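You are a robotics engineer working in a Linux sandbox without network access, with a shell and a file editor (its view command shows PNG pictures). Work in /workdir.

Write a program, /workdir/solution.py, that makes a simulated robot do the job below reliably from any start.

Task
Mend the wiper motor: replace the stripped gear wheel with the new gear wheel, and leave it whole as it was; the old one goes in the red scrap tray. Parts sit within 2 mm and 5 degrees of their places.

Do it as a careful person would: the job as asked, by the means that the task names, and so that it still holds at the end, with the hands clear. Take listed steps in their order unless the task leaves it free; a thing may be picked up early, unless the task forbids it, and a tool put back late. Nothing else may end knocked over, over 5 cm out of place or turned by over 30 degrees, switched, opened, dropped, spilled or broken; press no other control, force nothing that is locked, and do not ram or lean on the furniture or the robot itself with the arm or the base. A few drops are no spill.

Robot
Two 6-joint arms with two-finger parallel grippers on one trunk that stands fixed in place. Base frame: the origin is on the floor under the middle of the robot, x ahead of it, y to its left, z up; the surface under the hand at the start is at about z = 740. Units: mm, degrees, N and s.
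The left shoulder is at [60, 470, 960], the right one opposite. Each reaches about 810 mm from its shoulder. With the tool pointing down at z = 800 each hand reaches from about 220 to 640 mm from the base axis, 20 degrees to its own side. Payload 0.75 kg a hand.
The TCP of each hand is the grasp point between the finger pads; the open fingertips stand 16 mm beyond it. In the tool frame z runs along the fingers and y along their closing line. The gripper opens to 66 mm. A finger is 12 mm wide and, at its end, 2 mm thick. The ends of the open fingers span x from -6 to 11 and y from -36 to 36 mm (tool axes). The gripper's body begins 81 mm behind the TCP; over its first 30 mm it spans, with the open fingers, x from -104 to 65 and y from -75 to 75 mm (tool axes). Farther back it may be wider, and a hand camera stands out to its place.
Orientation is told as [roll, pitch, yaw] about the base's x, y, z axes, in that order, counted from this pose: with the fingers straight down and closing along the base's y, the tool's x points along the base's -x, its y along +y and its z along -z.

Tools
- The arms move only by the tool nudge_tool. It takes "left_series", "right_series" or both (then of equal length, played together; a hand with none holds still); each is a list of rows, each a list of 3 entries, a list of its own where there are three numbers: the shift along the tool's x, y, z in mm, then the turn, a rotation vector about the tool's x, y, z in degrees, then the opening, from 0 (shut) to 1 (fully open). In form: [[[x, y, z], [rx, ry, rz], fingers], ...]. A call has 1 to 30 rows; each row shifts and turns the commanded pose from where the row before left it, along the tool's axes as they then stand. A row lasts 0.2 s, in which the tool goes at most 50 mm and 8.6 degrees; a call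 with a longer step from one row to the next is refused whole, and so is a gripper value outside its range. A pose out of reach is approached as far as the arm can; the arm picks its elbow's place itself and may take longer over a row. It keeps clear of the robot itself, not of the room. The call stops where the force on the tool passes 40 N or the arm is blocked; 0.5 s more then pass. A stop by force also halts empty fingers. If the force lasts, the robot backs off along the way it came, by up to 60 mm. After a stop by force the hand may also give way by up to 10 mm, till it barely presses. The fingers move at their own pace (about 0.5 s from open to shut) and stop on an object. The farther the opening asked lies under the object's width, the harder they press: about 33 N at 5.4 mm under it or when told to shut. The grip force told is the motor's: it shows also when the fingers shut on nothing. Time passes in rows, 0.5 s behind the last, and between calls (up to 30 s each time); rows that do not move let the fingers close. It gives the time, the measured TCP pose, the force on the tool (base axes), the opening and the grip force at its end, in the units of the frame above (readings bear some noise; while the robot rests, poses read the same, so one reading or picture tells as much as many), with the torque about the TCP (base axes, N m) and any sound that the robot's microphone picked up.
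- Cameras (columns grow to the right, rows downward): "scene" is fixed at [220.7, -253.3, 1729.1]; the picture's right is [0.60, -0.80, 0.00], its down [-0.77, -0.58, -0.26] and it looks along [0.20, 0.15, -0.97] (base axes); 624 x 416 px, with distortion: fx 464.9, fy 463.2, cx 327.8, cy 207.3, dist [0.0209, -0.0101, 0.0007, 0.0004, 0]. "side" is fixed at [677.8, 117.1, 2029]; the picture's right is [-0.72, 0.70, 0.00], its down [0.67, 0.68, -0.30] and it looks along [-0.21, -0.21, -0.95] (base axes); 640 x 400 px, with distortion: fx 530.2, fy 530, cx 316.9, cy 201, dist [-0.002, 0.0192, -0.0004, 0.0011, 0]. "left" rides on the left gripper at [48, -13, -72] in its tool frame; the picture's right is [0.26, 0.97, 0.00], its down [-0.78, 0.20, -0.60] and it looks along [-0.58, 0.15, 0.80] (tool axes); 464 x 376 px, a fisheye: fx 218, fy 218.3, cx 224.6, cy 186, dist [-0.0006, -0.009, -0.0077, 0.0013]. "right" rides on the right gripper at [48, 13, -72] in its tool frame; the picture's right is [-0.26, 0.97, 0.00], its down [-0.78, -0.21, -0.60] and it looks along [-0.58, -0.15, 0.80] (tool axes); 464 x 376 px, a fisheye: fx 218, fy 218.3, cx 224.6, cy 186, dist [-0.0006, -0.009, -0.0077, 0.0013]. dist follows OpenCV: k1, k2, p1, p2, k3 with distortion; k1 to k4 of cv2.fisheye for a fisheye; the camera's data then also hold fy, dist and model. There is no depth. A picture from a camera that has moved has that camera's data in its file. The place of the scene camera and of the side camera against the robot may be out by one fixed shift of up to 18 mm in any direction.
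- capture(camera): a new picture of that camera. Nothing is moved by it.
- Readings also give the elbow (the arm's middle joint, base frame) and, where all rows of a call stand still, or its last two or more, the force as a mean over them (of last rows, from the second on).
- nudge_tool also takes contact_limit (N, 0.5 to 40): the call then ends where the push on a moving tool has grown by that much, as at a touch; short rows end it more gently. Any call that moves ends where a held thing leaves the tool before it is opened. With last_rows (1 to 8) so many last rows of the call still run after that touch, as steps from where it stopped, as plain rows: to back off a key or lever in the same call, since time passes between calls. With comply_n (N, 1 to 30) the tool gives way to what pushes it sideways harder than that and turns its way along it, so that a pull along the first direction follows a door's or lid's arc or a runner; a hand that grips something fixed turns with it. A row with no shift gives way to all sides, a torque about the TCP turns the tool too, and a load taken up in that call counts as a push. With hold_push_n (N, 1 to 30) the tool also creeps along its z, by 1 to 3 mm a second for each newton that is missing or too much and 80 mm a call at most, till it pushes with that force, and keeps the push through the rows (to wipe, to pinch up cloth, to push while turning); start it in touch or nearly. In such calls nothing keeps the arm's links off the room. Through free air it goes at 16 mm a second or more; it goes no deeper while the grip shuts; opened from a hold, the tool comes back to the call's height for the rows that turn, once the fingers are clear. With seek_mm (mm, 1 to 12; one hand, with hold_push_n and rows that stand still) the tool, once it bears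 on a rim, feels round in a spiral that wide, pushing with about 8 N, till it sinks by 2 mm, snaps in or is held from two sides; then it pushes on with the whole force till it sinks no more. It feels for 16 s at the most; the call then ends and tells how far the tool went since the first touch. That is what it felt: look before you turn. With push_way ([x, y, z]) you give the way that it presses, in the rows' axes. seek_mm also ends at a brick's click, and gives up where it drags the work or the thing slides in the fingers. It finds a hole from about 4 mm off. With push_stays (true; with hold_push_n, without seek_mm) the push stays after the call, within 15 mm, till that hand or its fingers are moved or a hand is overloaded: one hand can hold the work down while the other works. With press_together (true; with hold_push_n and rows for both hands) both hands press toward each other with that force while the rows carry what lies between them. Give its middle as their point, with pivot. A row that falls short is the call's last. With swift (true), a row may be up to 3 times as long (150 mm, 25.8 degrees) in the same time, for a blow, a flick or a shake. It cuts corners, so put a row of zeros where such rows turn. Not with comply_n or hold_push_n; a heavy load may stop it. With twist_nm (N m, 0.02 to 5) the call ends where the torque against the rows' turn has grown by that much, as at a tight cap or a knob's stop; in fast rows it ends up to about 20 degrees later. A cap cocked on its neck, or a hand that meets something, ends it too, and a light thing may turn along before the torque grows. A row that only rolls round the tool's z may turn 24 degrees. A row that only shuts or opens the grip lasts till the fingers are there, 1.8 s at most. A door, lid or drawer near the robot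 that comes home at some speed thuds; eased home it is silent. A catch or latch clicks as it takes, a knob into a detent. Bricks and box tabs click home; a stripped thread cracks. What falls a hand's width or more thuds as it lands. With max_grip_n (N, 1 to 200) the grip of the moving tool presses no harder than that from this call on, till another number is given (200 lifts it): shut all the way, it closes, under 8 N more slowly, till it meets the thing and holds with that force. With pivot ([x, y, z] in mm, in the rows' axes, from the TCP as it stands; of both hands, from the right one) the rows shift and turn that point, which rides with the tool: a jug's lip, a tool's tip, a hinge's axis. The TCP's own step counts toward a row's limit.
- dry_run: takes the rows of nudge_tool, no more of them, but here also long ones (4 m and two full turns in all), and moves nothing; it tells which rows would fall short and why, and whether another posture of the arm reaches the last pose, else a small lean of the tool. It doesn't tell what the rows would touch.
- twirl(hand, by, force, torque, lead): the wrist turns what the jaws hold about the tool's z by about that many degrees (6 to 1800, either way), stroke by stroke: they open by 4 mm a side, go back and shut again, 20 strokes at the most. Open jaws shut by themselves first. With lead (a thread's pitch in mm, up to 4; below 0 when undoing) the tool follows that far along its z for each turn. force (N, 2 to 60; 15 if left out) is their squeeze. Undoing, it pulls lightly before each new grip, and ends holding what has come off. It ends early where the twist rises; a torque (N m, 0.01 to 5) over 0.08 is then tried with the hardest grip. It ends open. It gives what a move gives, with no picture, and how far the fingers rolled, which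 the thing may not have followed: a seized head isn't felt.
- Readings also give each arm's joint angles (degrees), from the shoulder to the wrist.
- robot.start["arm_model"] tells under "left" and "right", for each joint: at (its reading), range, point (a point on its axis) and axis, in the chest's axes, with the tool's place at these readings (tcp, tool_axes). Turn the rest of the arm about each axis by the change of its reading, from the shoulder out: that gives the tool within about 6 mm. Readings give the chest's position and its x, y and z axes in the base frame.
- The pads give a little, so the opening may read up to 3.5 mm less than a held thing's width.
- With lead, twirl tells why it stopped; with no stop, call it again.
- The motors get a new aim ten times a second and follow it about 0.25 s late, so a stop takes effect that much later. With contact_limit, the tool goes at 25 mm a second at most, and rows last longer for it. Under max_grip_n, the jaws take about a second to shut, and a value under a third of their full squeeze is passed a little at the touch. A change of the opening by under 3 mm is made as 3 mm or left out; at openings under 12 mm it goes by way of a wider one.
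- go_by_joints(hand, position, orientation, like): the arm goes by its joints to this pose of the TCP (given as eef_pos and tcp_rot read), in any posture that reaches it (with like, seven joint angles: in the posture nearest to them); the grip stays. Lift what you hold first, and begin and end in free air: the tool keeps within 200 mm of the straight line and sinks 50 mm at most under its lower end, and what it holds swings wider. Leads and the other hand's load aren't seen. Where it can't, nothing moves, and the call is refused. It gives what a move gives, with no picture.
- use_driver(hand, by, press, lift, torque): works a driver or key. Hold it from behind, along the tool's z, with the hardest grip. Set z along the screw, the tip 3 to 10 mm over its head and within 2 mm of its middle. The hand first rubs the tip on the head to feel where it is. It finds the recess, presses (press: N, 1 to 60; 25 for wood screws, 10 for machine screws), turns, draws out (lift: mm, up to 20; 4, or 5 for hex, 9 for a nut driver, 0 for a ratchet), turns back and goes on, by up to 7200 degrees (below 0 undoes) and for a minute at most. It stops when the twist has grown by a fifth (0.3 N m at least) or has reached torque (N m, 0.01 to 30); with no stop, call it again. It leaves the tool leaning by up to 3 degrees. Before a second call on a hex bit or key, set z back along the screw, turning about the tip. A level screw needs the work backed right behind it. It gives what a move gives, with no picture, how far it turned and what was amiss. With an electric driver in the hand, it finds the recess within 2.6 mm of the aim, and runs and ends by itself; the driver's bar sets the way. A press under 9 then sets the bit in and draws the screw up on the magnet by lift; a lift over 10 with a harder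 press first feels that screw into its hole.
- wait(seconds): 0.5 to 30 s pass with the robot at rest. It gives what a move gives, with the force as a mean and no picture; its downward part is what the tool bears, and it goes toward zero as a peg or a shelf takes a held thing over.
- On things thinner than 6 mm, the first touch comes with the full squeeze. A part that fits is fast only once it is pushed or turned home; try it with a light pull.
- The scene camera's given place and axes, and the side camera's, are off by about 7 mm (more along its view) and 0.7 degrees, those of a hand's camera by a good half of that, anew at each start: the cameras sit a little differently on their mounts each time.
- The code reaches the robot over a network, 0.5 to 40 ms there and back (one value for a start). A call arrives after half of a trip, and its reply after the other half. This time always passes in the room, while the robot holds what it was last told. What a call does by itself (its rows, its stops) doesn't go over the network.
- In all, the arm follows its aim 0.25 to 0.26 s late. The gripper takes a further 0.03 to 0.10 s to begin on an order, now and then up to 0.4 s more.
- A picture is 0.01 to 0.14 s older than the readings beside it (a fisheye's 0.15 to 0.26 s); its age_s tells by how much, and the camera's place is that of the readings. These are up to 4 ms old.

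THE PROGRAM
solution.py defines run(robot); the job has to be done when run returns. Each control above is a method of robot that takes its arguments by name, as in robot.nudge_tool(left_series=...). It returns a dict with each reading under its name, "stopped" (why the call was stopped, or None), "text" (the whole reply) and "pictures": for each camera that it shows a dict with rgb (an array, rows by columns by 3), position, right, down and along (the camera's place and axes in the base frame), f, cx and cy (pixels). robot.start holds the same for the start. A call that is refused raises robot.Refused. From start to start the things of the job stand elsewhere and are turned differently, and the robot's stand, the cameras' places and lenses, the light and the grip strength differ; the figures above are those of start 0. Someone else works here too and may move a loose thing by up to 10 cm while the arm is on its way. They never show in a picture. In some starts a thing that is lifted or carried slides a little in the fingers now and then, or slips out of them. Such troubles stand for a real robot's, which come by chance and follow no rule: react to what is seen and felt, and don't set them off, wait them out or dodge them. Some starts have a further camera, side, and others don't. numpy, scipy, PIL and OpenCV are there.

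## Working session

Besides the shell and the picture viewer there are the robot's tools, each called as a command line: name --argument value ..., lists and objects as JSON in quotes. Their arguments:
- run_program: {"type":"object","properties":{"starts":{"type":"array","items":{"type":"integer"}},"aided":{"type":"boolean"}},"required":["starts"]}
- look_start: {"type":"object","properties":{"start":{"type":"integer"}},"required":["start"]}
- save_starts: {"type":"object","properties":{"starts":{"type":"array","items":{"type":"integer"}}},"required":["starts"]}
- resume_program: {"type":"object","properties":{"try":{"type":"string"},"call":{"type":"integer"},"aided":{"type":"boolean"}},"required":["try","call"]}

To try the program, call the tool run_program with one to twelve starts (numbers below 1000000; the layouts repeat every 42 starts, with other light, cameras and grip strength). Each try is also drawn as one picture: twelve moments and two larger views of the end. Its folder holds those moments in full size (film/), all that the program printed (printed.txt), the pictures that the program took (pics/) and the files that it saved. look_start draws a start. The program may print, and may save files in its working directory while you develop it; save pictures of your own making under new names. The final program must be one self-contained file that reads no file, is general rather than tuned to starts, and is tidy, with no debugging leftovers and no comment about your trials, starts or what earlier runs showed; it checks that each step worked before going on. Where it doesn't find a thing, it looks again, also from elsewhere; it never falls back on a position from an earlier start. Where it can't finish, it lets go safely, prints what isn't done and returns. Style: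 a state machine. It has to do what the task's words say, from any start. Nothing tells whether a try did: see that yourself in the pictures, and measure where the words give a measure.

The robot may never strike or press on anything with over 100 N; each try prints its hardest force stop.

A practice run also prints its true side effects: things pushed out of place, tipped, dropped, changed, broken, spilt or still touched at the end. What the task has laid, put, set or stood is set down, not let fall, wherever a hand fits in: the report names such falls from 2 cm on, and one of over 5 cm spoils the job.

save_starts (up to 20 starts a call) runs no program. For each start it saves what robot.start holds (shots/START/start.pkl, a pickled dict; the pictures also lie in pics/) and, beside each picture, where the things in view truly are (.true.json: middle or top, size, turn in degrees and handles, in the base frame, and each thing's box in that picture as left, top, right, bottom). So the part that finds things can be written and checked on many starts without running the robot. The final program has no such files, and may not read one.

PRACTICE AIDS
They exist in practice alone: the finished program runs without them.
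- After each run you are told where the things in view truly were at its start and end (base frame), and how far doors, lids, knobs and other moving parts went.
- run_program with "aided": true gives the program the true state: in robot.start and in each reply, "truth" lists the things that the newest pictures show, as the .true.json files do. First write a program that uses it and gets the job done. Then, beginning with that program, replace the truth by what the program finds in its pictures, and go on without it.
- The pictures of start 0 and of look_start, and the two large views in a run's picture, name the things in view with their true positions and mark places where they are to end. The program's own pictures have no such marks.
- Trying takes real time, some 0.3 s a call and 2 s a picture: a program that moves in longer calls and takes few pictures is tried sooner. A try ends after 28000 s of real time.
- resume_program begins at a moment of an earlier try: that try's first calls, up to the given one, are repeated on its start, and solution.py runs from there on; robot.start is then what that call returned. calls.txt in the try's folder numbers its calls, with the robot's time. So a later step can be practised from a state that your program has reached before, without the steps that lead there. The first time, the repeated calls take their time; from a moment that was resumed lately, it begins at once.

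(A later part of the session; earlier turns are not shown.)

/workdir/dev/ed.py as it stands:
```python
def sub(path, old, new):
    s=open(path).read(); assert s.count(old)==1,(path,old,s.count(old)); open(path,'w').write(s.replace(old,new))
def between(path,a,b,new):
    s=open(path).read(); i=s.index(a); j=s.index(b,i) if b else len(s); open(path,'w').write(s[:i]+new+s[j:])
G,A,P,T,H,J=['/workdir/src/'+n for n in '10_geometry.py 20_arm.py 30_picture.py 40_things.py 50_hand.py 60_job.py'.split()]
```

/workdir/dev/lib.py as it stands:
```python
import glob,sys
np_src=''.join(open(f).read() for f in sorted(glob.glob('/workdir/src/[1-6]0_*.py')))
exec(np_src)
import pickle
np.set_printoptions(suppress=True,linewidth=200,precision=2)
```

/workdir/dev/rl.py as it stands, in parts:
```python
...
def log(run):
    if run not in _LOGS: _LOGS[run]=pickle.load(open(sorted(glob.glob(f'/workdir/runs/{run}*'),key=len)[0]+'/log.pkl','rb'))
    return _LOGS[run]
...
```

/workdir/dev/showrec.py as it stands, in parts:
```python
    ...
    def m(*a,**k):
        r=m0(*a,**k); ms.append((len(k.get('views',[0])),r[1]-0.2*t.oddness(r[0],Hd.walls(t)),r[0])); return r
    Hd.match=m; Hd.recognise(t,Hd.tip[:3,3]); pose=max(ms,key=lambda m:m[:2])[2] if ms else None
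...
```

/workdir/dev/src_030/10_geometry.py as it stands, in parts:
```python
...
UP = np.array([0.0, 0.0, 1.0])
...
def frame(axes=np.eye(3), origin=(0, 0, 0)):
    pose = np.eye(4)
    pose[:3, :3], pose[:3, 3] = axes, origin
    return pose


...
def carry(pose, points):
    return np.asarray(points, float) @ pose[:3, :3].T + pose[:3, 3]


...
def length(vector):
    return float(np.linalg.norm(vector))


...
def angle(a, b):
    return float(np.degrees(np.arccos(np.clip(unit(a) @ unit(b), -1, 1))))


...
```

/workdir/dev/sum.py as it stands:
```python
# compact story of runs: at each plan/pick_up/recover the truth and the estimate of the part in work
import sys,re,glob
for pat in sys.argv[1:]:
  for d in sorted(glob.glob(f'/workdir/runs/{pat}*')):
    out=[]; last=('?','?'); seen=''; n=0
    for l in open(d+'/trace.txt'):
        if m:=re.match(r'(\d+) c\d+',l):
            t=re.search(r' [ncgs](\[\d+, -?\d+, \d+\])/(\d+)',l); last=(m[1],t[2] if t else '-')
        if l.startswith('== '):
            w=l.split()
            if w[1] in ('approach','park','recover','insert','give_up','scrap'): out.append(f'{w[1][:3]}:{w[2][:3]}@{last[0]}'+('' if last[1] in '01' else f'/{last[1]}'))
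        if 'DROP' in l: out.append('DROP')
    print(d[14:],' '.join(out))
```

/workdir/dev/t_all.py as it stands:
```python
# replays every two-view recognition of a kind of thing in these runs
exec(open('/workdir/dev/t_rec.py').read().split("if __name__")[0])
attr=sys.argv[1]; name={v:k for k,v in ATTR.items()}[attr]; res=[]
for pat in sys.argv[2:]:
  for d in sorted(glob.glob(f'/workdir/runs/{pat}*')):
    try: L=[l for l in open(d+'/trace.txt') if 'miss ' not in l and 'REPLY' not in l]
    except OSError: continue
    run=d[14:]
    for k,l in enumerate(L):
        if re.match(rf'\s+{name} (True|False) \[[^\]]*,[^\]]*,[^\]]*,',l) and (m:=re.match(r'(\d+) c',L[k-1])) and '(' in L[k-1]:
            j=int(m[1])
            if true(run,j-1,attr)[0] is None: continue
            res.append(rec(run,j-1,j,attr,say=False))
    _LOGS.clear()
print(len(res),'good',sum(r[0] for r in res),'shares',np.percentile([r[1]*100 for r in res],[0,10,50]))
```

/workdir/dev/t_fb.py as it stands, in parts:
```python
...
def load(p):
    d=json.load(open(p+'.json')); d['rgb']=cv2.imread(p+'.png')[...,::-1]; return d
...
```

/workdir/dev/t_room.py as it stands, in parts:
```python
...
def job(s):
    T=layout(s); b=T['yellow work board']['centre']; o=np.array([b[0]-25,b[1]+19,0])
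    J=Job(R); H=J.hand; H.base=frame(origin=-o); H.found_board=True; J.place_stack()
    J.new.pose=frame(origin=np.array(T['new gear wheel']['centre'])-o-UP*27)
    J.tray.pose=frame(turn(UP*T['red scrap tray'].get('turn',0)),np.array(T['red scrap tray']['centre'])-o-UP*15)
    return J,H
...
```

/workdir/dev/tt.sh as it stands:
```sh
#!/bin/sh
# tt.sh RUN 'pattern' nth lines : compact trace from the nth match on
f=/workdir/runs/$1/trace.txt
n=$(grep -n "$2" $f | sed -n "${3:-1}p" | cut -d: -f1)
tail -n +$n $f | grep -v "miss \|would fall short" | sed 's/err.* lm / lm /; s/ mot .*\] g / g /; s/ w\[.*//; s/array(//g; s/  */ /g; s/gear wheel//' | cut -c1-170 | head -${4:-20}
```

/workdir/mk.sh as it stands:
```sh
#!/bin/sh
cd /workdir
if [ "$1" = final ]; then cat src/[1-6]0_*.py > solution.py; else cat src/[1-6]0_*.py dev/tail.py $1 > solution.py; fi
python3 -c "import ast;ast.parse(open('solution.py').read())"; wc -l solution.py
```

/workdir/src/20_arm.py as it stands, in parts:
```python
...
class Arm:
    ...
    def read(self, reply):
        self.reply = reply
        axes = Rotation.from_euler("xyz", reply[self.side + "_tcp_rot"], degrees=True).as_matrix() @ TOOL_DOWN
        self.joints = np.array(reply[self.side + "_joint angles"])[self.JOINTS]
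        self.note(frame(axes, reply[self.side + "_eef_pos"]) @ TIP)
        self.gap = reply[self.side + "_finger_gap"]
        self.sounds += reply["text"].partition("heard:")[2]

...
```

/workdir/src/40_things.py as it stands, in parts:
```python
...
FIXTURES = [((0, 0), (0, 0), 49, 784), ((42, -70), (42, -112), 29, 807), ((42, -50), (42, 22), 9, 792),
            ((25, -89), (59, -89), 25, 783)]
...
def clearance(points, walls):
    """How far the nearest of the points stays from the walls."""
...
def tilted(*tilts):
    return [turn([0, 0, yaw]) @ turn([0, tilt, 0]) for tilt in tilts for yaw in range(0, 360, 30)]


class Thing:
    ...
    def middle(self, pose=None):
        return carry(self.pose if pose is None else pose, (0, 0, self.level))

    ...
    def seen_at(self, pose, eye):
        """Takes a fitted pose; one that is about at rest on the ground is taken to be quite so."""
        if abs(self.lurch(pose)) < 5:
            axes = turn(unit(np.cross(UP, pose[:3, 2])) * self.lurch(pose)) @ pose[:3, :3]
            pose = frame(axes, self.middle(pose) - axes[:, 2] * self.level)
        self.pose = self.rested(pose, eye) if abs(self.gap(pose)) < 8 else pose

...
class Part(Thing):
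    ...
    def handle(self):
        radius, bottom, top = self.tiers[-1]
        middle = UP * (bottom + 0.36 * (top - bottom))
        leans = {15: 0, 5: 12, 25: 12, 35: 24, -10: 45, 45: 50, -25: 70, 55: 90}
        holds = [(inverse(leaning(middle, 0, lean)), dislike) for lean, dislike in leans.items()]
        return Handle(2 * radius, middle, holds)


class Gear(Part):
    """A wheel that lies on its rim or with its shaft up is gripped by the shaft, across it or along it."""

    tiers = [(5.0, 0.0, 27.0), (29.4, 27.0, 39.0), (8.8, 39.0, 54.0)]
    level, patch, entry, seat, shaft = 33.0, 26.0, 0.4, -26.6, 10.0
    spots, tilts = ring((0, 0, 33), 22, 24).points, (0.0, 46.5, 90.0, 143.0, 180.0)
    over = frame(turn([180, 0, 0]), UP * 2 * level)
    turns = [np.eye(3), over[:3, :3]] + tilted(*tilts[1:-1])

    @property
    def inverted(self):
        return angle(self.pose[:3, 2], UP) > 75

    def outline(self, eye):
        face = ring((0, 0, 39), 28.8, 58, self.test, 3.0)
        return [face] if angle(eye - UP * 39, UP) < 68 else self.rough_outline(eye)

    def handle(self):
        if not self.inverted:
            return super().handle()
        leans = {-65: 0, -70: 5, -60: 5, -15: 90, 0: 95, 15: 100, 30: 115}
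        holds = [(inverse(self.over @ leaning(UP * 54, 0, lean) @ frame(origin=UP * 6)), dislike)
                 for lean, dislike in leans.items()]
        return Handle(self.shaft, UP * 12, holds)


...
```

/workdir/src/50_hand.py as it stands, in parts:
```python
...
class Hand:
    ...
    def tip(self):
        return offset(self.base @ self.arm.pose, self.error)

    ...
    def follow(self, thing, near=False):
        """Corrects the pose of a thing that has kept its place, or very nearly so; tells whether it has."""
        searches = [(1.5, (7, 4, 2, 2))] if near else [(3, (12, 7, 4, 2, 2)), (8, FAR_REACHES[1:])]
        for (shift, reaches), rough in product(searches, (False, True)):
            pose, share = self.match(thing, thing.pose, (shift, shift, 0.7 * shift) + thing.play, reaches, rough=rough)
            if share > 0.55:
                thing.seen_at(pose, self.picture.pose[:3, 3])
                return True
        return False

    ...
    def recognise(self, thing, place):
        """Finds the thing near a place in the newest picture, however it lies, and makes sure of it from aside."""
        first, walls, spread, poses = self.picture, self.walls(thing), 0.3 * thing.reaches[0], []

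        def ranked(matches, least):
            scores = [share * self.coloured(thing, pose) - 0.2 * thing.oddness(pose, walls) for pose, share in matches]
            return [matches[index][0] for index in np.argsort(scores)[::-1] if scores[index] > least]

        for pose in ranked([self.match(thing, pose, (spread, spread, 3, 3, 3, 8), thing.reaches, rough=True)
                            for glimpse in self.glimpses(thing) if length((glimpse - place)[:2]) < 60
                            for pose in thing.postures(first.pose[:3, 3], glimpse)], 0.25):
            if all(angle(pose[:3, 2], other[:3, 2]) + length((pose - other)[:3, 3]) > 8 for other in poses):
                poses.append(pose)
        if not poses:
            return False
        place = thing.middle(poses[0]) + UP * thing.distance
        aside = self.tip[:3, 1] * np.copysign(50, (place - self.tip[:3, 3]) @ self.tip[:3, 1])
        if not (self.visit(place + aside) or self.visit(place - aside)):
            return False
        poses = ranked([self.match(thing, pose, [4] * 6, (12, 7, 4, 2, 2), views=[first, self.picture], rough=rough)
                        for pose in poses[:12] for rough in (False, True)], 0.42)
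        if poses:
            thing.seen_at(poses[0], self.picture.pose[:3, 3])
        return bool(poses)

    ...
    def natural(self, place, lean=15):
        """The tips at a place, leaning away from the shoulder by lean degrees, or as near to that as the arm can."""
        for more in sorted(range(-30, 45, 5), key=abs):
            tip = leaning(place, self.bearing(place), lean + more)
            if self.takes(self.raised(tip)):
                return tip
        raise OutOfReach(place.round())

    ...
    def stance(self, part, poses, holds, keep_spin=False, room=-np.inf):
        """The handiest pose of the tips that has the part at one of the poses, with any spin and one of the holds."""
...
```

View /workdir/dev/a.png

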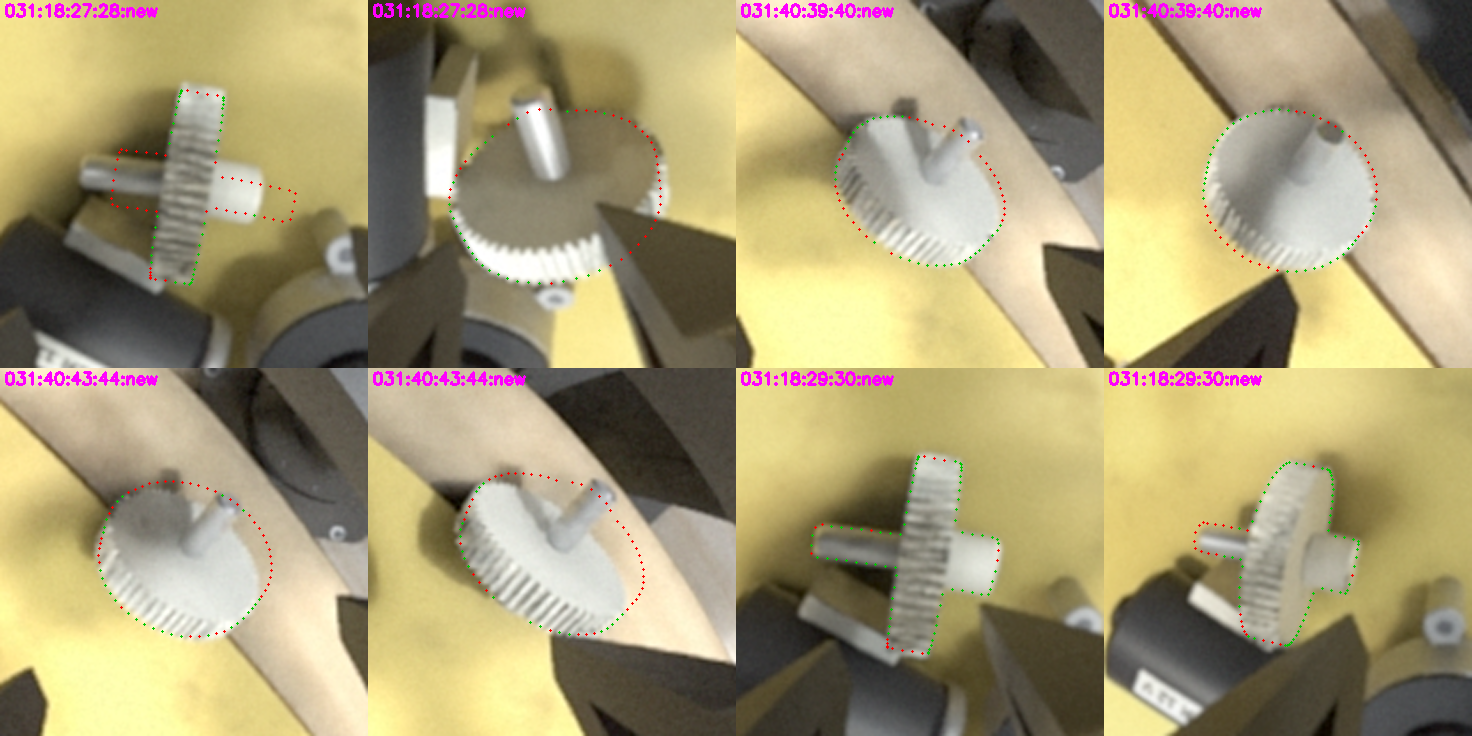

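```bash
cd /workdir && python3 - <<'E'
exec(open('dev/ed.py').read())
sub(T,'''    turns = [np.eye(3), over[:3, :3]] + tilted(*tilts[1:-1])
''','''    turns = [np.eye(3), over[:3, :3]] + tilted(23, 46.5, 68, 90, 116, 143)
''')
sub(H,'''            if share > 0.55:
                thing.seen_at(pose''','''            if share > (0.36 if length(thing.middle(pose) - thing.middle()) < 2.5 else 0.55):
                thing.seen_at(pose''')
E
python3 dev/t_rec.py 031:40:39:40:new 031:40:43:44:new $(cat dev/cases.txt) & python3 dev/t_all.py new 029 030 031 > /tmp/o2; wait; cat /tmp/o2
```

```text
BAD 03140 39 40 new 3s true [-140. -121.  771.] 116 | 0.77 o0.6 [-130. -119.  768.] t65 az-164 | 2nd 0.75 t115 o0.7
ok  03140 43 44 new 3s true [-140. -121.  771.] 116 | 0.71 o0.5 [-141. -122.  772.] t116 az17 | 2nd 0.62 t64 o0.5
no  02327 68 69 new 7s true [-25. -93. 778.] 143 | 0.38 o0.6 [-12.  -9. 826.] t143 az34 | 2nd 0.32 t44 o0.5
ok  02330 17 18 cover 2s true [-28. -42. 786.] 62 | 0.74 o0.5 [-28. -42. 786.] t62 az-123 | 2nd 0.33 t2 o0.1
ok  02119 64 65 new 7s true [ -7.  -3. 804.] 46 | 0.67 o0.6 [ -8.  -3. 806.] t47 az7 | 2nd 0.47 t25 o0.5
ok  02120 3 4 new 3s true [-76.  39. 778.] 143 | 0.74 o0.1 [-77.  40. 779.] t143 az-113 | 2nd 0.67 t37 o0.8
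ok  0157 74 75 new 3s true [ -56. -146.  778.] 143 | 0.79 o0.2 [ -55. -147.  779.] t143 az118 | 2nd 0.82 t37 o0.7
ok  0159 6 7 new 3s true [ -77. -315.  761.] 47 | 0.55 o0.1 [ -78. -315.  762.] t47 az-67 | 2nd 0.50 t135 o0.4
ok  01518 4 5 new 3s true [-95. -62. 779.] 0 | 0.81 o0.1 [-96. -62. 779.] t0 az48 | 2nd 0.58 t48 o0.3
ok  0151 3 4 new 3s true [ -41. -239.  779.] 0 | 0.86 o0.1 [ -41. -239.  779.] t0 az-26 | 2nd 0.64 t18 o0.7
ok  0152 3 4 new 3s true [ -97. -268.  779.] 0 | 0.81 o0.0 [ -97. -268.  779.] t0 az-40 | 2nd 0.65 t13 o0.7
ok  01518 7 8 tray 0s true [ -74. -289.  767.] 0 | 0.81 o0.3 [ -75. -289.  767.] t0 az-64
ok  02933 3 4 new 3s true [ -68. -265.  779.] 0 | 0.77 o0.3 [ -68. -265.  779.] t0 az91 | 2nd 0.72 t21 o0.6
ok  02931 24 25 new 3s true [-66. 100. 782.] 90 | 0.81 o0.4 [-66. 100. 781.] t90 az-55 | 2nd 0.48 t90 o0.3
ok  02935 22 23 new 3s true [ -70. -107.  781.] 90 | 0.49 o0.3 [ -70. -106.  781.] t90 az-122 | 2nd 0.36 t91 o0.1
ok  02935 27 28 new 3s true [ -70. -107.  781.] 90 | 0.48 o0.2 [ -69. -107.  781.] t90 az-122 | 2nd 0.28 t51 o0.2
no  02935 25 26 new 3s true [ -70. -107.  781.] 90 | 0.24 o0.2 [-219. -118.  764.] t47 az-29 | 2nd 0.16 t45 o0.1
no  03039 31 32 new 2s true [ -89. -164.  781.] 90 | 0.21 o0.1 [-218. -116.  769.] t87 az-92 | 2nd 0.19 t91 o0.4
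no  0313 60 61 new 2s true [ -34. -127.  782.] 90 | 0.46 o0.2 [ -35. -126.  784.] t91 az-102 | 2nd 0.20 t89 o0.3
BAD 0313 75 76 new 3s true [-100.   15.  778.] 142 | 0.84 o0.6 [-102.    8.  776.] t38 az95 | 2nd 0.75 t142 o0.2
BAD 03140 39 40 new 3s true [-140. -121.  771.] 116 | 0.77 o0.6 [-130. -119.  768.] t65 az-164 | 2nd 0.75 t115 o0.7
no  03140 41 42 new 6s true [-140. -121.  771.] 116 | 0.24 o0.1 [ 23. -27. 775.] t48 az88 | 2nd 0.21 t49 o0.1
BAD 03140 60 61 new 3s true [-140. -121.  771.] 116 | 0.75 o0.6 [-130. -118.  768.] t64 az-165 | 2nd 0.71 t116 o0.7
no  03140 65 66 new 6s true [-140. -121.  771.] 116 | 0.30 o0.4 [ 23. -16. 783.] t139 az-91 | 2nd 0.22 t49 o0.2
163 good 156 shares [ 21.  60.  72.]
```

```bash
cd /workdir && python3 - <<'E'
exec(open('dev/ed.py').read())
sub(H,'- 0.2 * thing.oddness','- 0.3 * thing.oddness')
sub(H,'glimpse)], 0.25):','glimpse)], 0.18):')
sub(H,'(False, True)], 0.42)','(False, True)], 0.38)')
E
sed -i 's/0\.2\*t\.oddness/0.3*t.oddness/' dev/t_rec.py dev/showrec.py
(python3 dev/t_rec.py $(cat dev/cases.txt) | grep -v ^ok; python3 dev/t_all.py cover 022 023 030; python3 dev/t_all.py disc 022 023 030;python3 dev/t_all.py tray 030 031 ) &  python3 dev/t_all.py new 029 030 031 > /tmp/o2; wait; cat /tmp/o2; dev/tt.sh 031_start3 "== approach" 3 22; grep -c "" /dev/null; dev/tt.sh 031_start15 "== approach" 1 12
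```

```text
no  02327 68 69 new 6s true [-25. -93. 778.] 143 | 0.29 o0.2 [ -6.   6. 780.] t146 az-33 | 2nd 0.38 t143 o0.6
no  02935 25 26 new 3s true [ -70. -107.  781.] 90 | 0.24 o0.2 [-219. -118.  764.] t47 az-29 | 2nd 0.20 t46 o0.1
no  02330 25 26 cover 0s true [-28. -42. 786.] 62 |
no  02330 31 32 cover 2s true [-28. -42. 786.] 62 | 0.73 o0.5 [-29. -42. 786.] t62 az-124 | 2nd 0.22 t1 o0.0
no  02330 35 36 cover 0s true [-28. -42. 786.] 62 |
no  02330 38 39 cover 0s true [-28. -42. 786.] 62 |
no  03039 155 156 cover 0s true [-76.  82. 762.] 0 |
8 good 3 shares [  0.   0.  36.]
1 good 1 shares [ 73.  73.  73.]
13 good 13 shares [ 50.  61.  77.]
no  03036 36 37 new 3s true [-180. -128.  753.] 25 | 0.67 o1.0 [-180. -129.  756.] t29 az4 | 2nd 0.45 t143 o0.3
no  03039 31 32 new 3s true [ -89. -164.  781.] 90 | 0.21 o0.1 [-218. -116.  769.] t87 az-92 | 2nd 0.15 t46 o0.1
BAD 03140 39 40 new 3s true [-140. -121.  771.] 116 | 0.77 o0.6 [-130. -119.  768.] t65 az-164 | 2nd 0.75 t115 o0.7
no  03140 41 42 new 6s true [-140. -121.  771.] 116 | 0.24 o0.1 [ 23. -27. 775.] t48 az88 | 2nd 0.21 t49 o0.1
BAD 03140 60 61 new 3s true [-140. -121.  771.] 116 | 0.75 o0.6 [-130. -118.  768.] t64 az-165 | 2nd 0.71 t116 o0.7
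no  03140 65 66 new 6s true [-140. -121.  771.] 116 | 0.30 o0.4 [ 23. -16. 783.] t139 az-91 | 2nd 0.22 t49 o0.2
163 good 157 shares [ 21.  60.  72.]
== approach new  t 107.8
26 c98 approach tip [-145.7 -193.6 831.3] lm 0.91/6 g 65.9 [] n[283, -189, 762]/46
 new  True [0.84] ([-146. , -194.2, 766.3]), [-21.7, 35.5]))
27 c108 approach tip [-151.2 -193.3 824.3] lm 0.95/36 g 36.0 [] n[283, -189, 762]/46
== grasp new  t 116.3
 new  True [0.65] ([-146.1, -195.8, 766.3]), [-21.7, 35.4]))
28 c110 grasp tip [-150.9 -192.2 795.5] lm 0.59/21 g 36.0 [] n[283, -189, 762]/46
 new  False [0.47, 0.47, 0.46, 0.46] ([-146.1, -195.8, 766.3]), [-21.7, 35.4]))
== approach new  t 121.8
29 c115 approach tip [-146.5 -196.4 830.4] lm 0.84/5 g 36.0 [] n[283, -189, 762]/46
30 c118 approach tip [-186.1 -166.9 834. ] lm 1.00/0 g 36.0 [('new', 0.27), ('new', 0.69), ('new', 0.53)] n[283, -189, 762]/46
 new  True [0.78, 0.76, 0.76, 0.73] ([-146.2, -195.1, 766.3]), [-22.4, 35. ]))
31 c127 approach tip [-144.3 -187.7 824.9] lm 0.48/10 g 36.0 [] n[283, -189, 762]/46
== grasp new  t 136.9
 new  True [0.72] ([-145.7, -195.5, 766.3]), [-21.4, 35.6]))
32 c129 grasp tip [-142.3 -186.1 791.4] lm 0.20/1 g 36.0 [] n[283, -189, 762]/46
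 new  False [0.47, 0.47, 0.43, 0.43] ([-145.7, -195.5, 766.3]), [-21.4, 35.6]))
== approach new  t 142.4
33 c134 approach tip [-143.7 -193.6 831.8] lm 0.82/6 g 36.0 [] n[283, -189, 762]/46
34 c137 approach tip [-185.7 -165.6 828.6] lm 1.00/0 g 36.0 [('new', 0.32), ('new', 0.73), ('new', 0.68)] n[283, -189, 762]/46
 new  True [0.75, 0.72, 0.71, 0.67] ([-146.2, -194.9, 766.3]), [-21.7, 35.5]))
35 c146 approach tip [-153.6 -192.1 827.7] lm 0.95/35 g 36.0 [] n[283, -189, 762]/46
0
== approach new  t 34.0
9 c33 approach tip [-100.9 -52.6 846.1] lm 0.97/70 g 66.0 [] n[228, -44, 779]/0
 new  True [0.88] ([-99.2, -53.3, 785. ]), [ 0., -0.]))
10 c52 approach tip [-89.2 -69.3 871.7] lm 0.89/27 g 36.0 [] n[228, -44, 779]/0
== grasp new  t 43.9
 new  True [0.84] ([-99.2, -53.7, 785. ]), [-0., 0.]))
11 c54 grasp tip [-93.6 -70.1 808.9] lm 0.55/27 g 36.0 [] n[228, -44, 779]/0
 new  False [0.45, 0.45, 0.45, 0.45] ([-99.2, -53.7, 785. ]), [-0., 0.]))
== approach new  t 50.1
12 c59 approach tip [-96.7 -54.3 846.7] lm 0.95/54 g 36.0 [] n[228, -44, 779]/0
13 c62 approach tip [-147.4 -36.2 848.5] lm 0.99/50 g 36.0 [('new', 0.36), ('new', 0.43), ('new', 0.47)] n[228, -44, 779]/0
 new  True [0.78, 0.65, 0.62, 0.62] ([-99.2, -53.3, 785. ]), [0., 0.]))
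```

```bash
cd /workdir && dev/tt.sh 030_start39 "^15[45] " 1 8; ./mk.sh
```

```text
154 c496 push_home tip [ 1. 1.4 799.7] lm 0.87/84 g 25.9 con foot [ 0.1 0.5 12.4] ax [ 0.1 -0.2] hold [ 0.1 -0.1 -0.8] [-16.4 0. ] [] c[427, -40, 801]/2
== let_go contact disc t 525.5
== check contact disc t 530.9
155 c500 check tip [ -4.8 -2.5 822.9] lm 0.88/104 g 43.7 [] c[427, -40, 801]/1
 HOME contact disc True 0.75 [-0.2 0.1 -0. ] 0.5 
== plan contact disc t 530.9
== approach cover t 530.9
156 c504 approach tip [-76.9 81.8 832.6] lm 0.84/61 g 43.7 [('con', 0.75), ('con', 0.75)] g[387, 103, 762]/0
1624 solution.py
```

run_program --starts '[57,68,69,73,75,76,77,82,83,102]' --aided true

```text
start 57: the program ran to its end; ended at 324 s after 304 calls; force stops 0; side effects: none; picture: runs/032_start57/film.png
truly, at the start (base frame, mm): new gear wheel middle [228.0, -44.0, 779.0], turned 161.0 degrees; gear case cover middle [327.0, 9.0, 805.0], turned -90.0 degrees; scrap top [407.0, -215.0, 756.0], turned -90.0 degrees; wiper motor middle [342.0, -37.0, 778.0], turned -90.0 degrees; yellow work board middle [352.0, -10.0, 761.0], turned -90.0 degrees; red scrap tray middle [407.0, -215.0, 767.0], turned -90.0 degrees; wiper motor leaflet middle [719.0, -24.0, 873.0], turned -93.0 degrees
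truly, at the end (base frame, mm): new gear wheel middle [328.0, 10.0, 783.0], turned 147.0 degrees; gear case cover middle [328.0, 9.0, 805.0], turned -90.0 degrees; stripped gear wheel middle [406.0, -214.0, 783.0], turned -111.0 degrees; scrap top [407.0, -215.0, 756.0], turned -90.0 degrees; red scrap tray middle [407.0, -215.0, 767.0], turned -90.0 degrees; wiper motor middle [342.0, -37.0, 778.0], turned -91.0 degrees; yellow work board middle [352.0, -10.0, 761.0], turned -90.0 degrees; wiper motor leaflet middle [719.0, -24.0, 873.0], turned -93.0 degrees
done: the motor is mended and the old wheel is scrapped
appr:cov park:cov appr:con park:con appr:str scra:str appr:new inse:new appr:con inse:con appr:cov inse:cov with:cov looks 109

start 68: the program ran to its end; ended at 370 s after 360 calls; force stops 0; side effects: none; picture: runs/032_start68/film.png
truly, at the start (base frame, mm): new gear wheel middle [335.0, -169.0, 779.0], turned 59.0 degrees; gear case cover middle [427.0, -41.0, 805.0], turned -90.0 degrees; scrap top [507.0, -265.0, 756.0], turned -90.0 degrees; wiper motor middle [442.0, -87.0, 778.0], turned -90.0 degrees; yellow work board middle [452.0, -60.0, 761.0], turned -90.0 degrees; red scrap tray middle [507.0, -265.0, 767.0], turned -90.0 degrees
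truly, at the end (base frame, mm): new gear wheel middle [428.0, -40.0, 783.0], turned 60.0 degrees; gear case cover middle [428.0, -40.0, 805.0], turned -78.0 degrees; stripped gear wheel middle [509.0, -263.0, 783.0], turned -118.0 degrees; scrap top [507.0, -265.0, 756.0], turned -90.0 degrees; wiper motor middle [442.0, -86.0, 778.0], turned -91.0 degrees; yellow work board middle [452.0, -60.0, 761.0], turned -90.0 degrees; red scrap tray middle [507.0, -265.0, 767.0], turned -90.0 degrees
done: the motor is mended and the old wheel is scrapped
appr:cov park:cov appr:con park:con appr:str scra:str appr:new inse:new appr:con inse:con appr:cov appr:cov inse:cov with:cov looks 133

start 69: the program ran to its end; ended at 307 s after 286 calls; force stops 0; side effects: none; picture: runs/032_start69/film.png
truly, at the start (base frame, mm): new gear wheel middle [323.0, -174.0, 779.0], turned 10.0 degrees; gear case cover middle [427.0, 9.0, 805.0], turned -90.0 degrees; scrap top [507.0, -215.0, 756.0], turned -90.0 degrees; wiper motor middle [442.0, -37.0, 778.0], turned -90.0 degrees; yellow work board middle [452.0, -10.0, 761.0], turned -90.0 degrees; red scrap tray middle [507.0, -215.0, 767.0], turned -90.0 degrees
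truly, at the end (base frame, mm): new gear wheel middle [427.0, 9.0, 783.0], turned 3.0 degrees; gear case cover middle [427.0, 9.0, 805.0], turned -89.0 degrees; stripped gear wheel middle [506.0, -215.0, 783.0], turned -105.0 degrees; scrap top [507.0, -215.0, 756.0], turned -90.0 degrees; wiper motor middle [442.0, -37.0, 778.0], turned -90.0 degrees; red scrap tray middle [507.0, -215.0, 767.0], turned -90.0 degrees; yellow work board middle [452.0, -10.0, 761.0], turned -90.0 degrees
stopped: stopped in row 11 (right hand): the held thing left the tool; the commanded pose is now the measured one
done: the motor is mended and the old wheel is scrapped
appr:cov park:cov appr:con park:con reco:con appr:str scra:str appr:new inse:new appr:con inse:con appr:cov inse:cov with:cov looks 101

start 73: the program ran to its end; ended at 329 s after 305 calls; force stops 0; side effects: none; picture: runs/032_start73/film.png
truly, at the start (base frame, mm): new gear wheel middle [306.0, -233.0, 779.0], turned 95.0 degrees; gear case cover middle [377.0, 9.0, 805.0], turned -90.0 degrees; scrap top [457.0, -215.0, 756.0], turned -90.0 degrees; wiper motor middle [392.0, -37.0, 778.0], turned -90.0 degrees; yellow work board middle [402.0, -10.0, 761.0], turned -90.0 degrees; red scrap tray middle [457.0, -215.0, 767.0], turned -90.0 degrees; wiper motor leaflet middle [731.0, -62.0, 873.0], turned -97.0 degrees
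truly, at the end (base frame, mm): new gear wheel middle [378.0, 10.0, 783.0], turned 114.0 degrees; gear case cover middle [378.0, 10.0, 805.0], turned -89.0 degrees; stripped gear wheel middle [455.0, -217.0, 783.0], turned -120.0 degrees; scrap top [457.0, -215.0, 756.0], turned -90.0 degrees; wiper motor middle [392.0, -36.0, 778.0], turned -91.0 degrees; red scrap tray middle [457.0, -215.0, 767.0], turned -90.0 degrees; yellow work board middle [402.0, -10.0, 761.0], turned -90.0 degrees; wiper motor leaflet middle [731.0, -62.0, 873.0], turned -97.0 degrees
done: the motor is mended and the old wheel is scrapped
appr:cov park:cov appr:con park:con appr:str scra:str appr:new inse:new appr:con inse:con appr:cov inse:cov with:cov looks 111

start 75: the program ran to its end; ended at 338 s after 312 calls; force stops 0; side effects: none; picture: runs/032_start75/film.png
truly, at the start (base frame, mm): new gear wheel middle [309.0, -256.0, 779.0], turned 103.0 degrees; gear case cover middle [377.0, 9.0, 805.0], turned -90.0 degrees; scrap top [457.0, -215.0, 756.0], turned -90.0 degrees; wiper motor middle [392.0, -37.0, 778.0], turned -90.0 degrees; yellow work board middle [402.0, -10.0, 761.0], turned -90.0 degrees; red scrap tray middle [457.0, -215.0, 767.0], turned -90.0 degrees; wiper motor leaflet middle [714.0, 48.0, 873.0], turned -90.0 degrees
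truly, at the end (base frame, mm): new gear wheel middle [376.0, 9.0, 783.0], turned 126.0 degrees; gear case cover middle [377.0, 9.0, 805.0], turned -89.0 degrees; stripped gear wheel middle [455.0, -214.0, 783.0], turned -119.0 degrees; scrap top [457.0, -215.0, 756.0], turned -90.0 degrees; wiper motor middle [391.0, -37.0, 778.0], turned -90.0 degrees; red scrap tray middle [457.0, -215.0, 767.0], turned -90.0 degrees; yellow work board middle [402.0, -10.0, 761.0], turned -90.0 degrees
done: the motor is mended and the old wheel is scrapped
appr:cov park:cov appr:con park:con appr:str scra:str appr:new inse:new appr:con appr:con inse:con appr:cov inse:cov with:cov looks 108

start 76: the program ran to its end; ended at 307 s after 281 calls; force stops 0; side effects: none; picture: runs/032_start76/film.png
truly, at the start (base frame, mm): new gear wheel middle [321.0, -53.0, 779.0], turned 166.0 degrees; gear case cover middle [427.0, -41.0, 805.0], turned -90.0 degrees; scrap top [507.0, -265.0, 756.0], turned -90.0 degrees; wiper motor middle [442.0, -87.0, 778.0], turned -90.0 degrees; yellow work board middle [452.0, -60.0, 761.0], turned -90.0 degrees; red scrap tray middle [507.0, -265.0, 767.0], turned -90.0 degrees
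truly, at the end (base frame, mm): new gear wheel middle [427.0, -41.0, 783.0], turned 157.0 degrees; gear case cover middle [427.0, -41.0, 805.0], turned -88.0 degrees; stripped gear wheel middle [508.0, -263.0, 783.0], turned -119.0 degrees; scrap top [507.0, -265.0, 756.0], turned -90.0 degrees; wiper motor middle [441.0, -87.0, 778.0], turned -90.0 degrees; yellow work board middle [452.0, -60.0, 761.0], turned -90.0 degrees; red scrap tray middle [507.0, -265.0, 767.0], turned -90.0 degrees
done: the motor is mended and the old wheel is scrapped
appr:cov park:cov appr:con park:con appr:str scra:str appr:new inse:new appr:con inse:con appr:cov inse:cov with:cov looks 97

start 77: the program ran to its end; ended at 445 s after 396 calls; force stops 0; side effects: none; picture: runs/032_start77/film.png
truly, at the start (base frame, mm): new gear wheel middle [321.0, -279.0, 779.0], turned -26.0 degrees; gear case cover middle [427.0, -41.0, 805.0], turned -90.0 degrees; scrap top [507.0, -265.0, 756.0], turned -90.0 degrees; red scrap tray middle [507.0, -265.0, 767.0], turned -90.0 degrees; wiper motor middle [442.0, -87.0, 778.0], turned -90.0 degrees; yellow work board middle [452.0, -60.0, 761.0], turned -90.0 degrees
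truly, at the end (base frame, mm): new gear wheel middle [427.0, -41.0, 783.0], turned 24.0 degrees; gear case cover middle [427.0, -41.0, 805.0], turned -87.0 degrees; stripped gear wheel middle [506.0, -265.0, 783.0], turned -118.0 degrees; scrap top [507.0, -265.0, 756.0], turned -90.0 degrees; wiper motor middle [442.0, -87.0, 778.0], turned -90.0 degrees; yellow work board middle [452.0, -60.0, 761.0], turned -90.0 degrees; red scrap tray middle [507.0, -265.0, 767.0], turned -90.0 degrees
the fingers shut to 9 mm: that is not the grip sought on the new gear wheel
done: the motor is mended and the old wheel is scrapped
appr:cov park:cov appr:con park:con appr:str scra:str appr:new appr:new park:new appr:new park:new appr:new inse:new appr:con inse:con appr:cov inse:cov with:cov looks 135

start 82: the program ran to its end; ended at 308 s after 295 calls; force stops 0; side effects: none; picture: runs/032_start82/film.png
truly, at the start (base frame, mm): new gear wheel middle [285.0, -173.0, 779.0], turned 115.0 degrees; gear case cover middle [377.0, 9.0, 805.0], turned -90.0 degrees; scrap top [457.0, -215.0, 756.0], turned -90.0 degrees; red scrap tray middle [457.0, -215.0, 767.0], turned -90.0 degrees; wiper motor middle [392.0, -37.0, 778.0], turned -90.0 degrees; yellow work board middle [402.0, -10.0, 761.0], turned -90.0 degrees; wiper motor leaflet middle [753.0, 18.0, 873.0], turned -96.0 degrees
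truly, at the end (base frame, mm): new gear wheel middle [377.0, 10.0, 783.0], turned 124.0 degrees; gear case cover middle [378.0, 10.0, 805.0], turned -90.0 degrees; stripped gear wheel middle [456.0, -212.0, 783.0], turned -122.0 degrees; scrap top [457.0, -215.0, 756.0], turned -90.0 degrees; wiper motor middle [391.0, -36.0, 778.0], turned -91.0 degrees; red scrap tray middle [457.0, -215.0, 767.0], turned -90.0 degrees; yellow work board middle [402.0, -10.0, 761.0], turned -90.0 degrees
done: the motor is mended and the old wheel is scrapped
appr:cov park:cov appr:con park:con appr:str scra:str appr:new inse:new appr:con inse:con appr:cov inse:cov with:cov looks 106

start 83: the program ran to its end; ended at 346 s after 318 calls; force stops 0; side effects: none; picture: runs/032_start83/film.png
truly, at the start (base frame, mm): new gear wheel middle [319.0, -243.0, 779.0], turned 7.0 degrees; gear case cover middle [377.0, 9.0, 805.0], turned -90.0 degrees; scrap top [457.0, -215.0, 756.0], turned -90.0 degrees; wiper motor middle [392.0, -37.0, 778.0], turned -90.0 degrees; red scrap tray middle [457.0, -215.0, 767.0], turned -90.0 degrees; yellow work board middle [402.0, -10.0, 761.0], turned -90.0 degrees
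truly, at the end (base frame, mm): new gear wheel middle [378.0, 10.0, 783.0], turned 27.0 degrees; gear case cover middle [378.0, 10.0, 805.0], turned -90.0 degrees; stripped gear wheel middle [456.0, -214.0, 783.0], turned -120.0 degrees; scrap top [457.0, -215.0, 756.0], turned -90.0 degrees; wiper motor middle [392.0, -37.0, 778.0], turned -91.0 degrees; red scrap tray middle [457.0, -215.0, 767.0], turned -90.0 degrees; yellow work board middle [402.0, -10.0, 761.0], turned -90.0 degrees; wiper motor leaflet middle [710.0, -19.0, 873.0], turned -92.0 degrees
done: the motor is mended and the old wheel is scrapped
appr:cov park:cov appr:con park:con appr:str scra:str appr:new inse:new appr:con inse:con appr:cov inse:cov with:cov looks 117

start 102: the program ran to its end; ended at 343 s after 314 calls; force stops 0; side effects: none; picture: runs/032_start102/film.png
truly, at the start (base frame, mm): new gear wheel middle [332.0, -53.0, 779.0], turned -122.0 degrees; gear case cover middle [427.0, 9.0, 805.0], turned -90.0 degrees; scrap top [353.0, -280.0, 756.0], turned -16.0 degrees; wiper motor middle [442.0, -37.0, 778.0], turned -90.0 degrees; red scrap tray middle [353.0, -280.0, 767.0], turned -16.0 degrees; yellow work board middle [452.0, -10.0, 761.0], turned -90.0 degrees
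truly, at the end (base frame, mm): new gear wheel middle [428.0, 10.0, 783.0], turned -132.0 degrees; gear case cover middle [428.0, 9.0, 805.0], turned -90.0 degrees; stripped gear wheel middle [355.0, -277.0, 783.0], turned -109.0 degrees; scrap top [353.0, -280.0, 756.0], turned -16.0 degrees; red scrap tray middle [353.0, -280.0, 767.0], turned -16.0 degrees; wiper motor middle [441.0, -37.0, 778.0], turned -91.0 degrees; yellow work board middle [452.0, -10.0, 761.0], turned -90.0 degrees
done: the motor is mended and the old wheel is scrapped
appr:cov park:cov appr:con park:con appr:str scra:str appr:new inse:new appr:con inse:con appr:cov inse:cov with:cov looks 115
```

```bash
cd /workdir && python3 dev/sum.py 032_start68 032_start69 032_start75 032_start77; dev/tt.sh 032_start68 "== approach cover" 2 26 | cut -c1-150; echo; dev/tt.sh 032_start75 "== approach contact" 2 14| cut -c1-150; echo; dev/tt.sh 032_start69 "== park contact" 1 12| cut -c1-150
```

```text
032_start68 app:cov@6/- par:cov@14 app:con@18 par:con@26 app:str@30 scr:str@41 app:new@47 ins:new@54/2 app:con@65 ins:con@74 app:cov@94 app:cov@97 ins:cov@109
032_start69 app:cov@6/- par:cov@12 app:con@16 par:con@26 rec:con@27/2 app:str@28 scr:str@39 app:new@45 ins:new@52 app:con@64 ins:con@72/2 app:cov@82 ins:cov@91
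032_start75 app:cov@6/- par:cov@14/3 app:con@18 par:con@27 app:str@31 scr:str@42/2 app:new@47 ins:new@54 app:con@65 app:con@68 ins:con@80 app:cov@86 ins:cov@95
032_start77 app:cov@6/- par:cov@16/4 app:con@20 par:con@29 app:str@33 scr:str@43 app:new@49 app:new@55/180 par:new@63/180 app:new@67/143 par:new@75/143 app:new@80/47 ins:new@88 app:con@101 ins:con@109/2 app:cov@115 ins:cov@124
== approach cover t 273.1
95 c262 approach tip [-65.6 90.5 833.6] lm 0.83/61 g 44.5 [('con', 0.79), ('con', 0.79)] g[361, 52, 762]/0
 cover True [1.0] ([-66.6, 92.8, 761. ]), [-0., -0.]))
96 c268 approach tip [-70.4 88.4 825.1] lm 0.85/37 g 55.5 [] g[361, 52, 762]/0
== grasp cover t 279.5
 cover True [1.0] ([-66.5, 92.9, 761. ]), [-0., -0.]))
97 c270 grasp tip [-68.5 87.7 784.1] lm 0.80/28 g 55.5 [] g[413, 78, 762]/0
 cover False [0.01, 0.01, 0.01, 0.0] ([-66.5, 92.9, 761. ]), [-0., -0.]))
== plan cover t 284.9
== approach cover t 284.9
98 c275 approach tip [-65.4 92.6 832.7] lm 0.83/56 g 55.5 [] g[413, 78, 762]/0
99 c278 approach tip [ 30.3 95.8 833. ] lm 0.86/4 g 55.5 [('cov', 0.26), ('cov', 0.16), ('cov', 0.13)] g[413, 78, 762]/0
 cover True [0.81, 0.78, 0.24, 0.24] ([-14.1, 119.1, 761. ]), [-0., -0.]))
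100 c288 approach tip [-18.9 110.9 829.4] lm 0.87/6 g 55.5 [] g[413, 78, 762]/0
== grasp cover t 296.3
 cover True [1.0] ([-13.8, 119.3, 761. ]), [-0., -0.]))
101 c290 grasp tip [-18.4 110.5 784.6] lm 0.92/6 g 55.5 [] g[413, 78, 762]/0
 cover True [0.87] ([-13.7, 118.9, 761. ]), [ 0., -0.]))
102 c292 grasp tip [-14.7 117.7 770.8] lm 0.84/0 g 55.5 [] g[413, 78, 762]/0
 cover True [0.74] ([-13.9, 119.7, 761. ]), [ 0., -0.]))
103 c294 grasp tip [-14. 117.7 764.7] lm 0.82/0 g 55.5 [] g[413, 78, 762]/0
 cover True [0.65] ([-14.5, 119.6, 761. ]), [ 0., -0.]))
104 c296 grasp tip [-13.1 119.3 765.3] lm 0.82/0 g 55.5 [] g[413, 78, 762]/0
 cover True [0.73] ([-14.3, 120.2, 761. ]), [0., 0.]))
105 c298 grasp tip [-12.5 121.7 766.9] lm 0.82/0 g 55.5 [] g[413, 78, 762]/0
 cover True [0.79] ([-14.7, 119.6, 761. ]), [0., 0.]))

== approach contact disc t 208.4
66 c194 approach tip [-80. 61. 823.] lm 0.83/63 g 35.8 [('new', 0.98), ('new', 0.98)] c[298, 70, 758]/0
 contact disc True [0.87] ([-79.2, 61.8, 761. ]), [-0., -0.]))
67 c201 approach tip [-83.7 58.4 825.3] lm 0.87/75 g 43.7 [] c[298, 70, 758]/0
== grasp contact disc t 218.5
 contact disc True [0.91] ([-79.3, 61.7, 761. ]), [-0., -0.]))
68 c203 grasp tip [-82.8 55.5 776.8] lm 0.76/47 g 43.7 [] c[388, 94, 758]/0
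 contact disc False [0.11, 0.11, 0.06, 0.06] ([-79.3, 61.7, 761. ]), [-0., -0.]))
== plan contact disc t 224.0
== approach contact disc t 224.0
69 c208 approach tip [-79.5 62. 826.2] lm 0.81/60 g 43.7 [] c[388, 94, 758]/0
 contact disc False [] ([-79.3, 61.7, 761. ]), [-0., -0.]))
70 c211 approach tip [-110.9 -125.6 952.5] lm 0.77/36 g 43.7 [] c[388, 94, 758]/0
71 c214 approach tip [ 12.3 83.6 822.1] lm 0.83/8 g 43.7 [] c[388, 94, 758]/0

== park contact disc t 85.4
27 c87 park tip [-85.7 31. 834.2] lm 0.87/62 g 25.5 con foot [-85.3 31.5 45.1] ax [-1.7 -0.7] hold [ 0. -0.1 0. ] [-15.2 0.1] [('con', 0.83)] c[342, 4
 REPLY 88 stopped in row 11 (right hand): the held thing left the tool; the commanded pose is now the measured one
== recover contact disc t 95.0
== let_go contact disc t 96.1
== check contact disc t 100.5
28 c95 check tip [-89.3 30.1 829.6] lm 0.92/61 g 44.5 [] c[336, 36, 758]/0
 contact disc True [0.86] ([-90.7, 27.9, 761. ]), [-0., -0.]))
== plan contact disc t 105.2
== approach stripped  t 105.2
29 c101 approach tip [ -3.5 -4.4 823. ] lm 0.88/101 g 35.6 [] s[426, 9, 783]/1
== grasp stripped  t 109.2
```

```bash
cd /workdir && cat > dev/t_reach.py <<'E'
exec(open('/workdir/dev/t_room.py').read().split("if __name__")[0])
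s=int(sys.argv[1])
J,H=job(s); J.new.pose=None; sh=carry(H.base,H.arm.shoulder); print('shoulder',sh.round())
for part in (J.cover,J.disc,J.new):
  seat=part.pose
  for bearing in (52,58,64,70):
    out=[]
    for r in range(640,800,20):
        xy=sh[:2]+r*np.array([np.cos(np.radians(bearing)),np.sin(np.radians(bearing))])
        if clearance(np.array([[*xy,0]]),FIXTURES)<part.radius+5: out.append(' x '); continue
        part.pose=frame(origin=(*xy,752)); H.handle=part.handle()
        try: H.natural(part.middle()+UP*part.distance,0); v=''
        except OutOfReach: v='v'
        try: tip=H.stance(part,[part.pose],H.handle.holds); out.append('%2.0f%s'%(angle(tip[:3,2],-UP),v or ' '))
        except OutOfReach: out.append('--'+(v or ' '))
    print(part.name[:4],bearing,*out)
  part.pose=seat
E
python3 dev/t_reach.py 3 > /tmp/o1 & python3 dev/t_reach.py 0 > /tmp/o2; wait; paste /tmp/o1 /tmp/o2
cat > dev/moved.py <<'E'
# jumps of loose things between looks while nothing is held
exec(open('/workdir/dev/rl.py').read())
for d in sorted(glob.glob('/workdir/runs/0*/log.pkl')):
    run=d[14:-8]
    if run[:3] in sys.argv[1:] or run[:3]<'011': continue
    L=pickle.load(open(d,'rb')); last={}
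    for i,e in enumerate(L):
        for t in e.get('truth') or []:
            n=t['name']; c=np.array(t['centre'])
            if n in last and length((c-last[n][0])[:2])>12 and not any(x.get('load') and x['load'][:3] in (n[:3],n[-5:-2]) for x in L[max(0,last[n][1]-1):i+1]):
                print(run,i,e['tag'],n[:8],last[n][0].astype(int),'->',c.astype(int),int(length((c-last[n][0])[:2])),'tilt',last[n][2],t['tilt'])
            last[n]=(c,i,t['tilt'])
E
python3 dev/moved.py 024 025 026 027 028; ls runs | awk -F_ '$1>="014"' | wc -l
```

```text
shoulder [-367. -479.  960.]	shoulder [-367. -429.  960.]
cove 52  x   x   x  45   x   x   x   x 	cove 52  x  25  45  35  45  --v --v --v
cove 58  x   x  35  45  45  --v --v --v	cove 58 15  25  35  35  45  --v --v --v
cove 64 15  25  35  35  45  --v --v --v	cove 64 15  25  35  35  45  --v --v --v
cove 70 15  25  35  35  45  --v --v --v	cove 70 15  25  35  35  45  --v --v --v
cont 52  x   x   x  45  45   x   x   x 	cont 52 15  25  45  35  45  --v --v --v
cont 58  x  25  35  45  45  --v --v --v	cont 58 15  25  35  45  45  --v --v --v
cont 64 15  25  35  35  45  --v --v --v	cont 64 15  25  35  35  45  --v --v --v
cont 70 15  25  35  35  --  --v --v --v	cont 70 15  25  35  35  --  --v --v --v
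new  52  x   x   x  35  45   x   x   x 	new  52  x  25  25  35  45  55v --v --v
new  58  x   x  25  35  55  55v --v --v	new  58 15  25  25  35  45  55v --v --v
new  64 15  25  25  35  45  55v --v --v	new  64 15  25  25  35  45  55v --v --v
new  70 15  25  25  35  45  --v --v --v	new  70 15  25  25  35  45  --v --v --v
79Traceback (most recent call last):
  File "/workdir/dev/moved.py", line 9, in <module>
    n=t['name']; c=np.array(t['centre'])
                            ~^^^^^^^^^^
KeyError: 'centre'
```

```bash
cd /workdir && sed -i "s/            n=t\['name'\]; c=/            if 'centre' not in t: continue\n            n=t['name']; c=/" dev/moved.py && python3 dev/moved.py 024 025 026 027 028 | grep -v " toss\| check \| recover" | cut -c1-120; du -sh runs; df -h /workdir | tail -1
```

```text
015_start7 3 find_things new gear [323 -96 779] -> [ 371 -187  778] 102 tilt 0 143
016_start9 29 find_motor gear cas [382  12 805] -> [396  24 805] 18 tilt 1 1
016_start9 29 find_motor wiper mo [396 -34 778] -> [410 -22 778] 18 tilt 1 1
016_start9 29 find_motor red scra [ 460 -213  767] -> [ 473 -202  767] 17 tilt 0 0
016_start9 29 find_motor yellow w [406  -8 761] -> [420   4 761] 18 tilt 0 0
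019_start10 66 approach contact  [ 259 -114  758] -> [ 297 -187  758] 82 tilt 0 0
020_start14 82 approach gear cas [303 -77 762] -> [ 342 -146  762] 79 tilt 0 0
021_start20 3 find_things new gear [321  -9 779] -> [351  48 778] 64 tilt 0 143
023_start29 50 grasp gear cas [300 -79 762] -> [ 298 -134  762] 55 tilt 0 0
030_start18 3 find_things new gear [332 -53 779] -> [ 355 -116  779] 67 tilt 0 180
030_start39 156 approach gear cas [351  41 762] -> [387 103 762] 71 tilt 0 0
031_start33 3 find_things new gear [ 309 -256  779] -> [ 382 -212  782] 85 tilt 0 89
031_start33 3 find_things red scra [ 457 -215  767] -> [ 476 -211  767] 19 tilt 0 0
032_start68 97 grasp gear cas [361  52 762] -> [413  78 762] 58 tilt 0 0
032_start75 68 grasp contact  [298  70 758] -> [388  94 758] 93 tilt 0 0
032_start77 51 approach new gear [ 321 -279  779] -> [ 348 -284  779] 27 tilt 0 180
4.4G	runs
/dev/vda        252G  6.1G   76G   8% /
```

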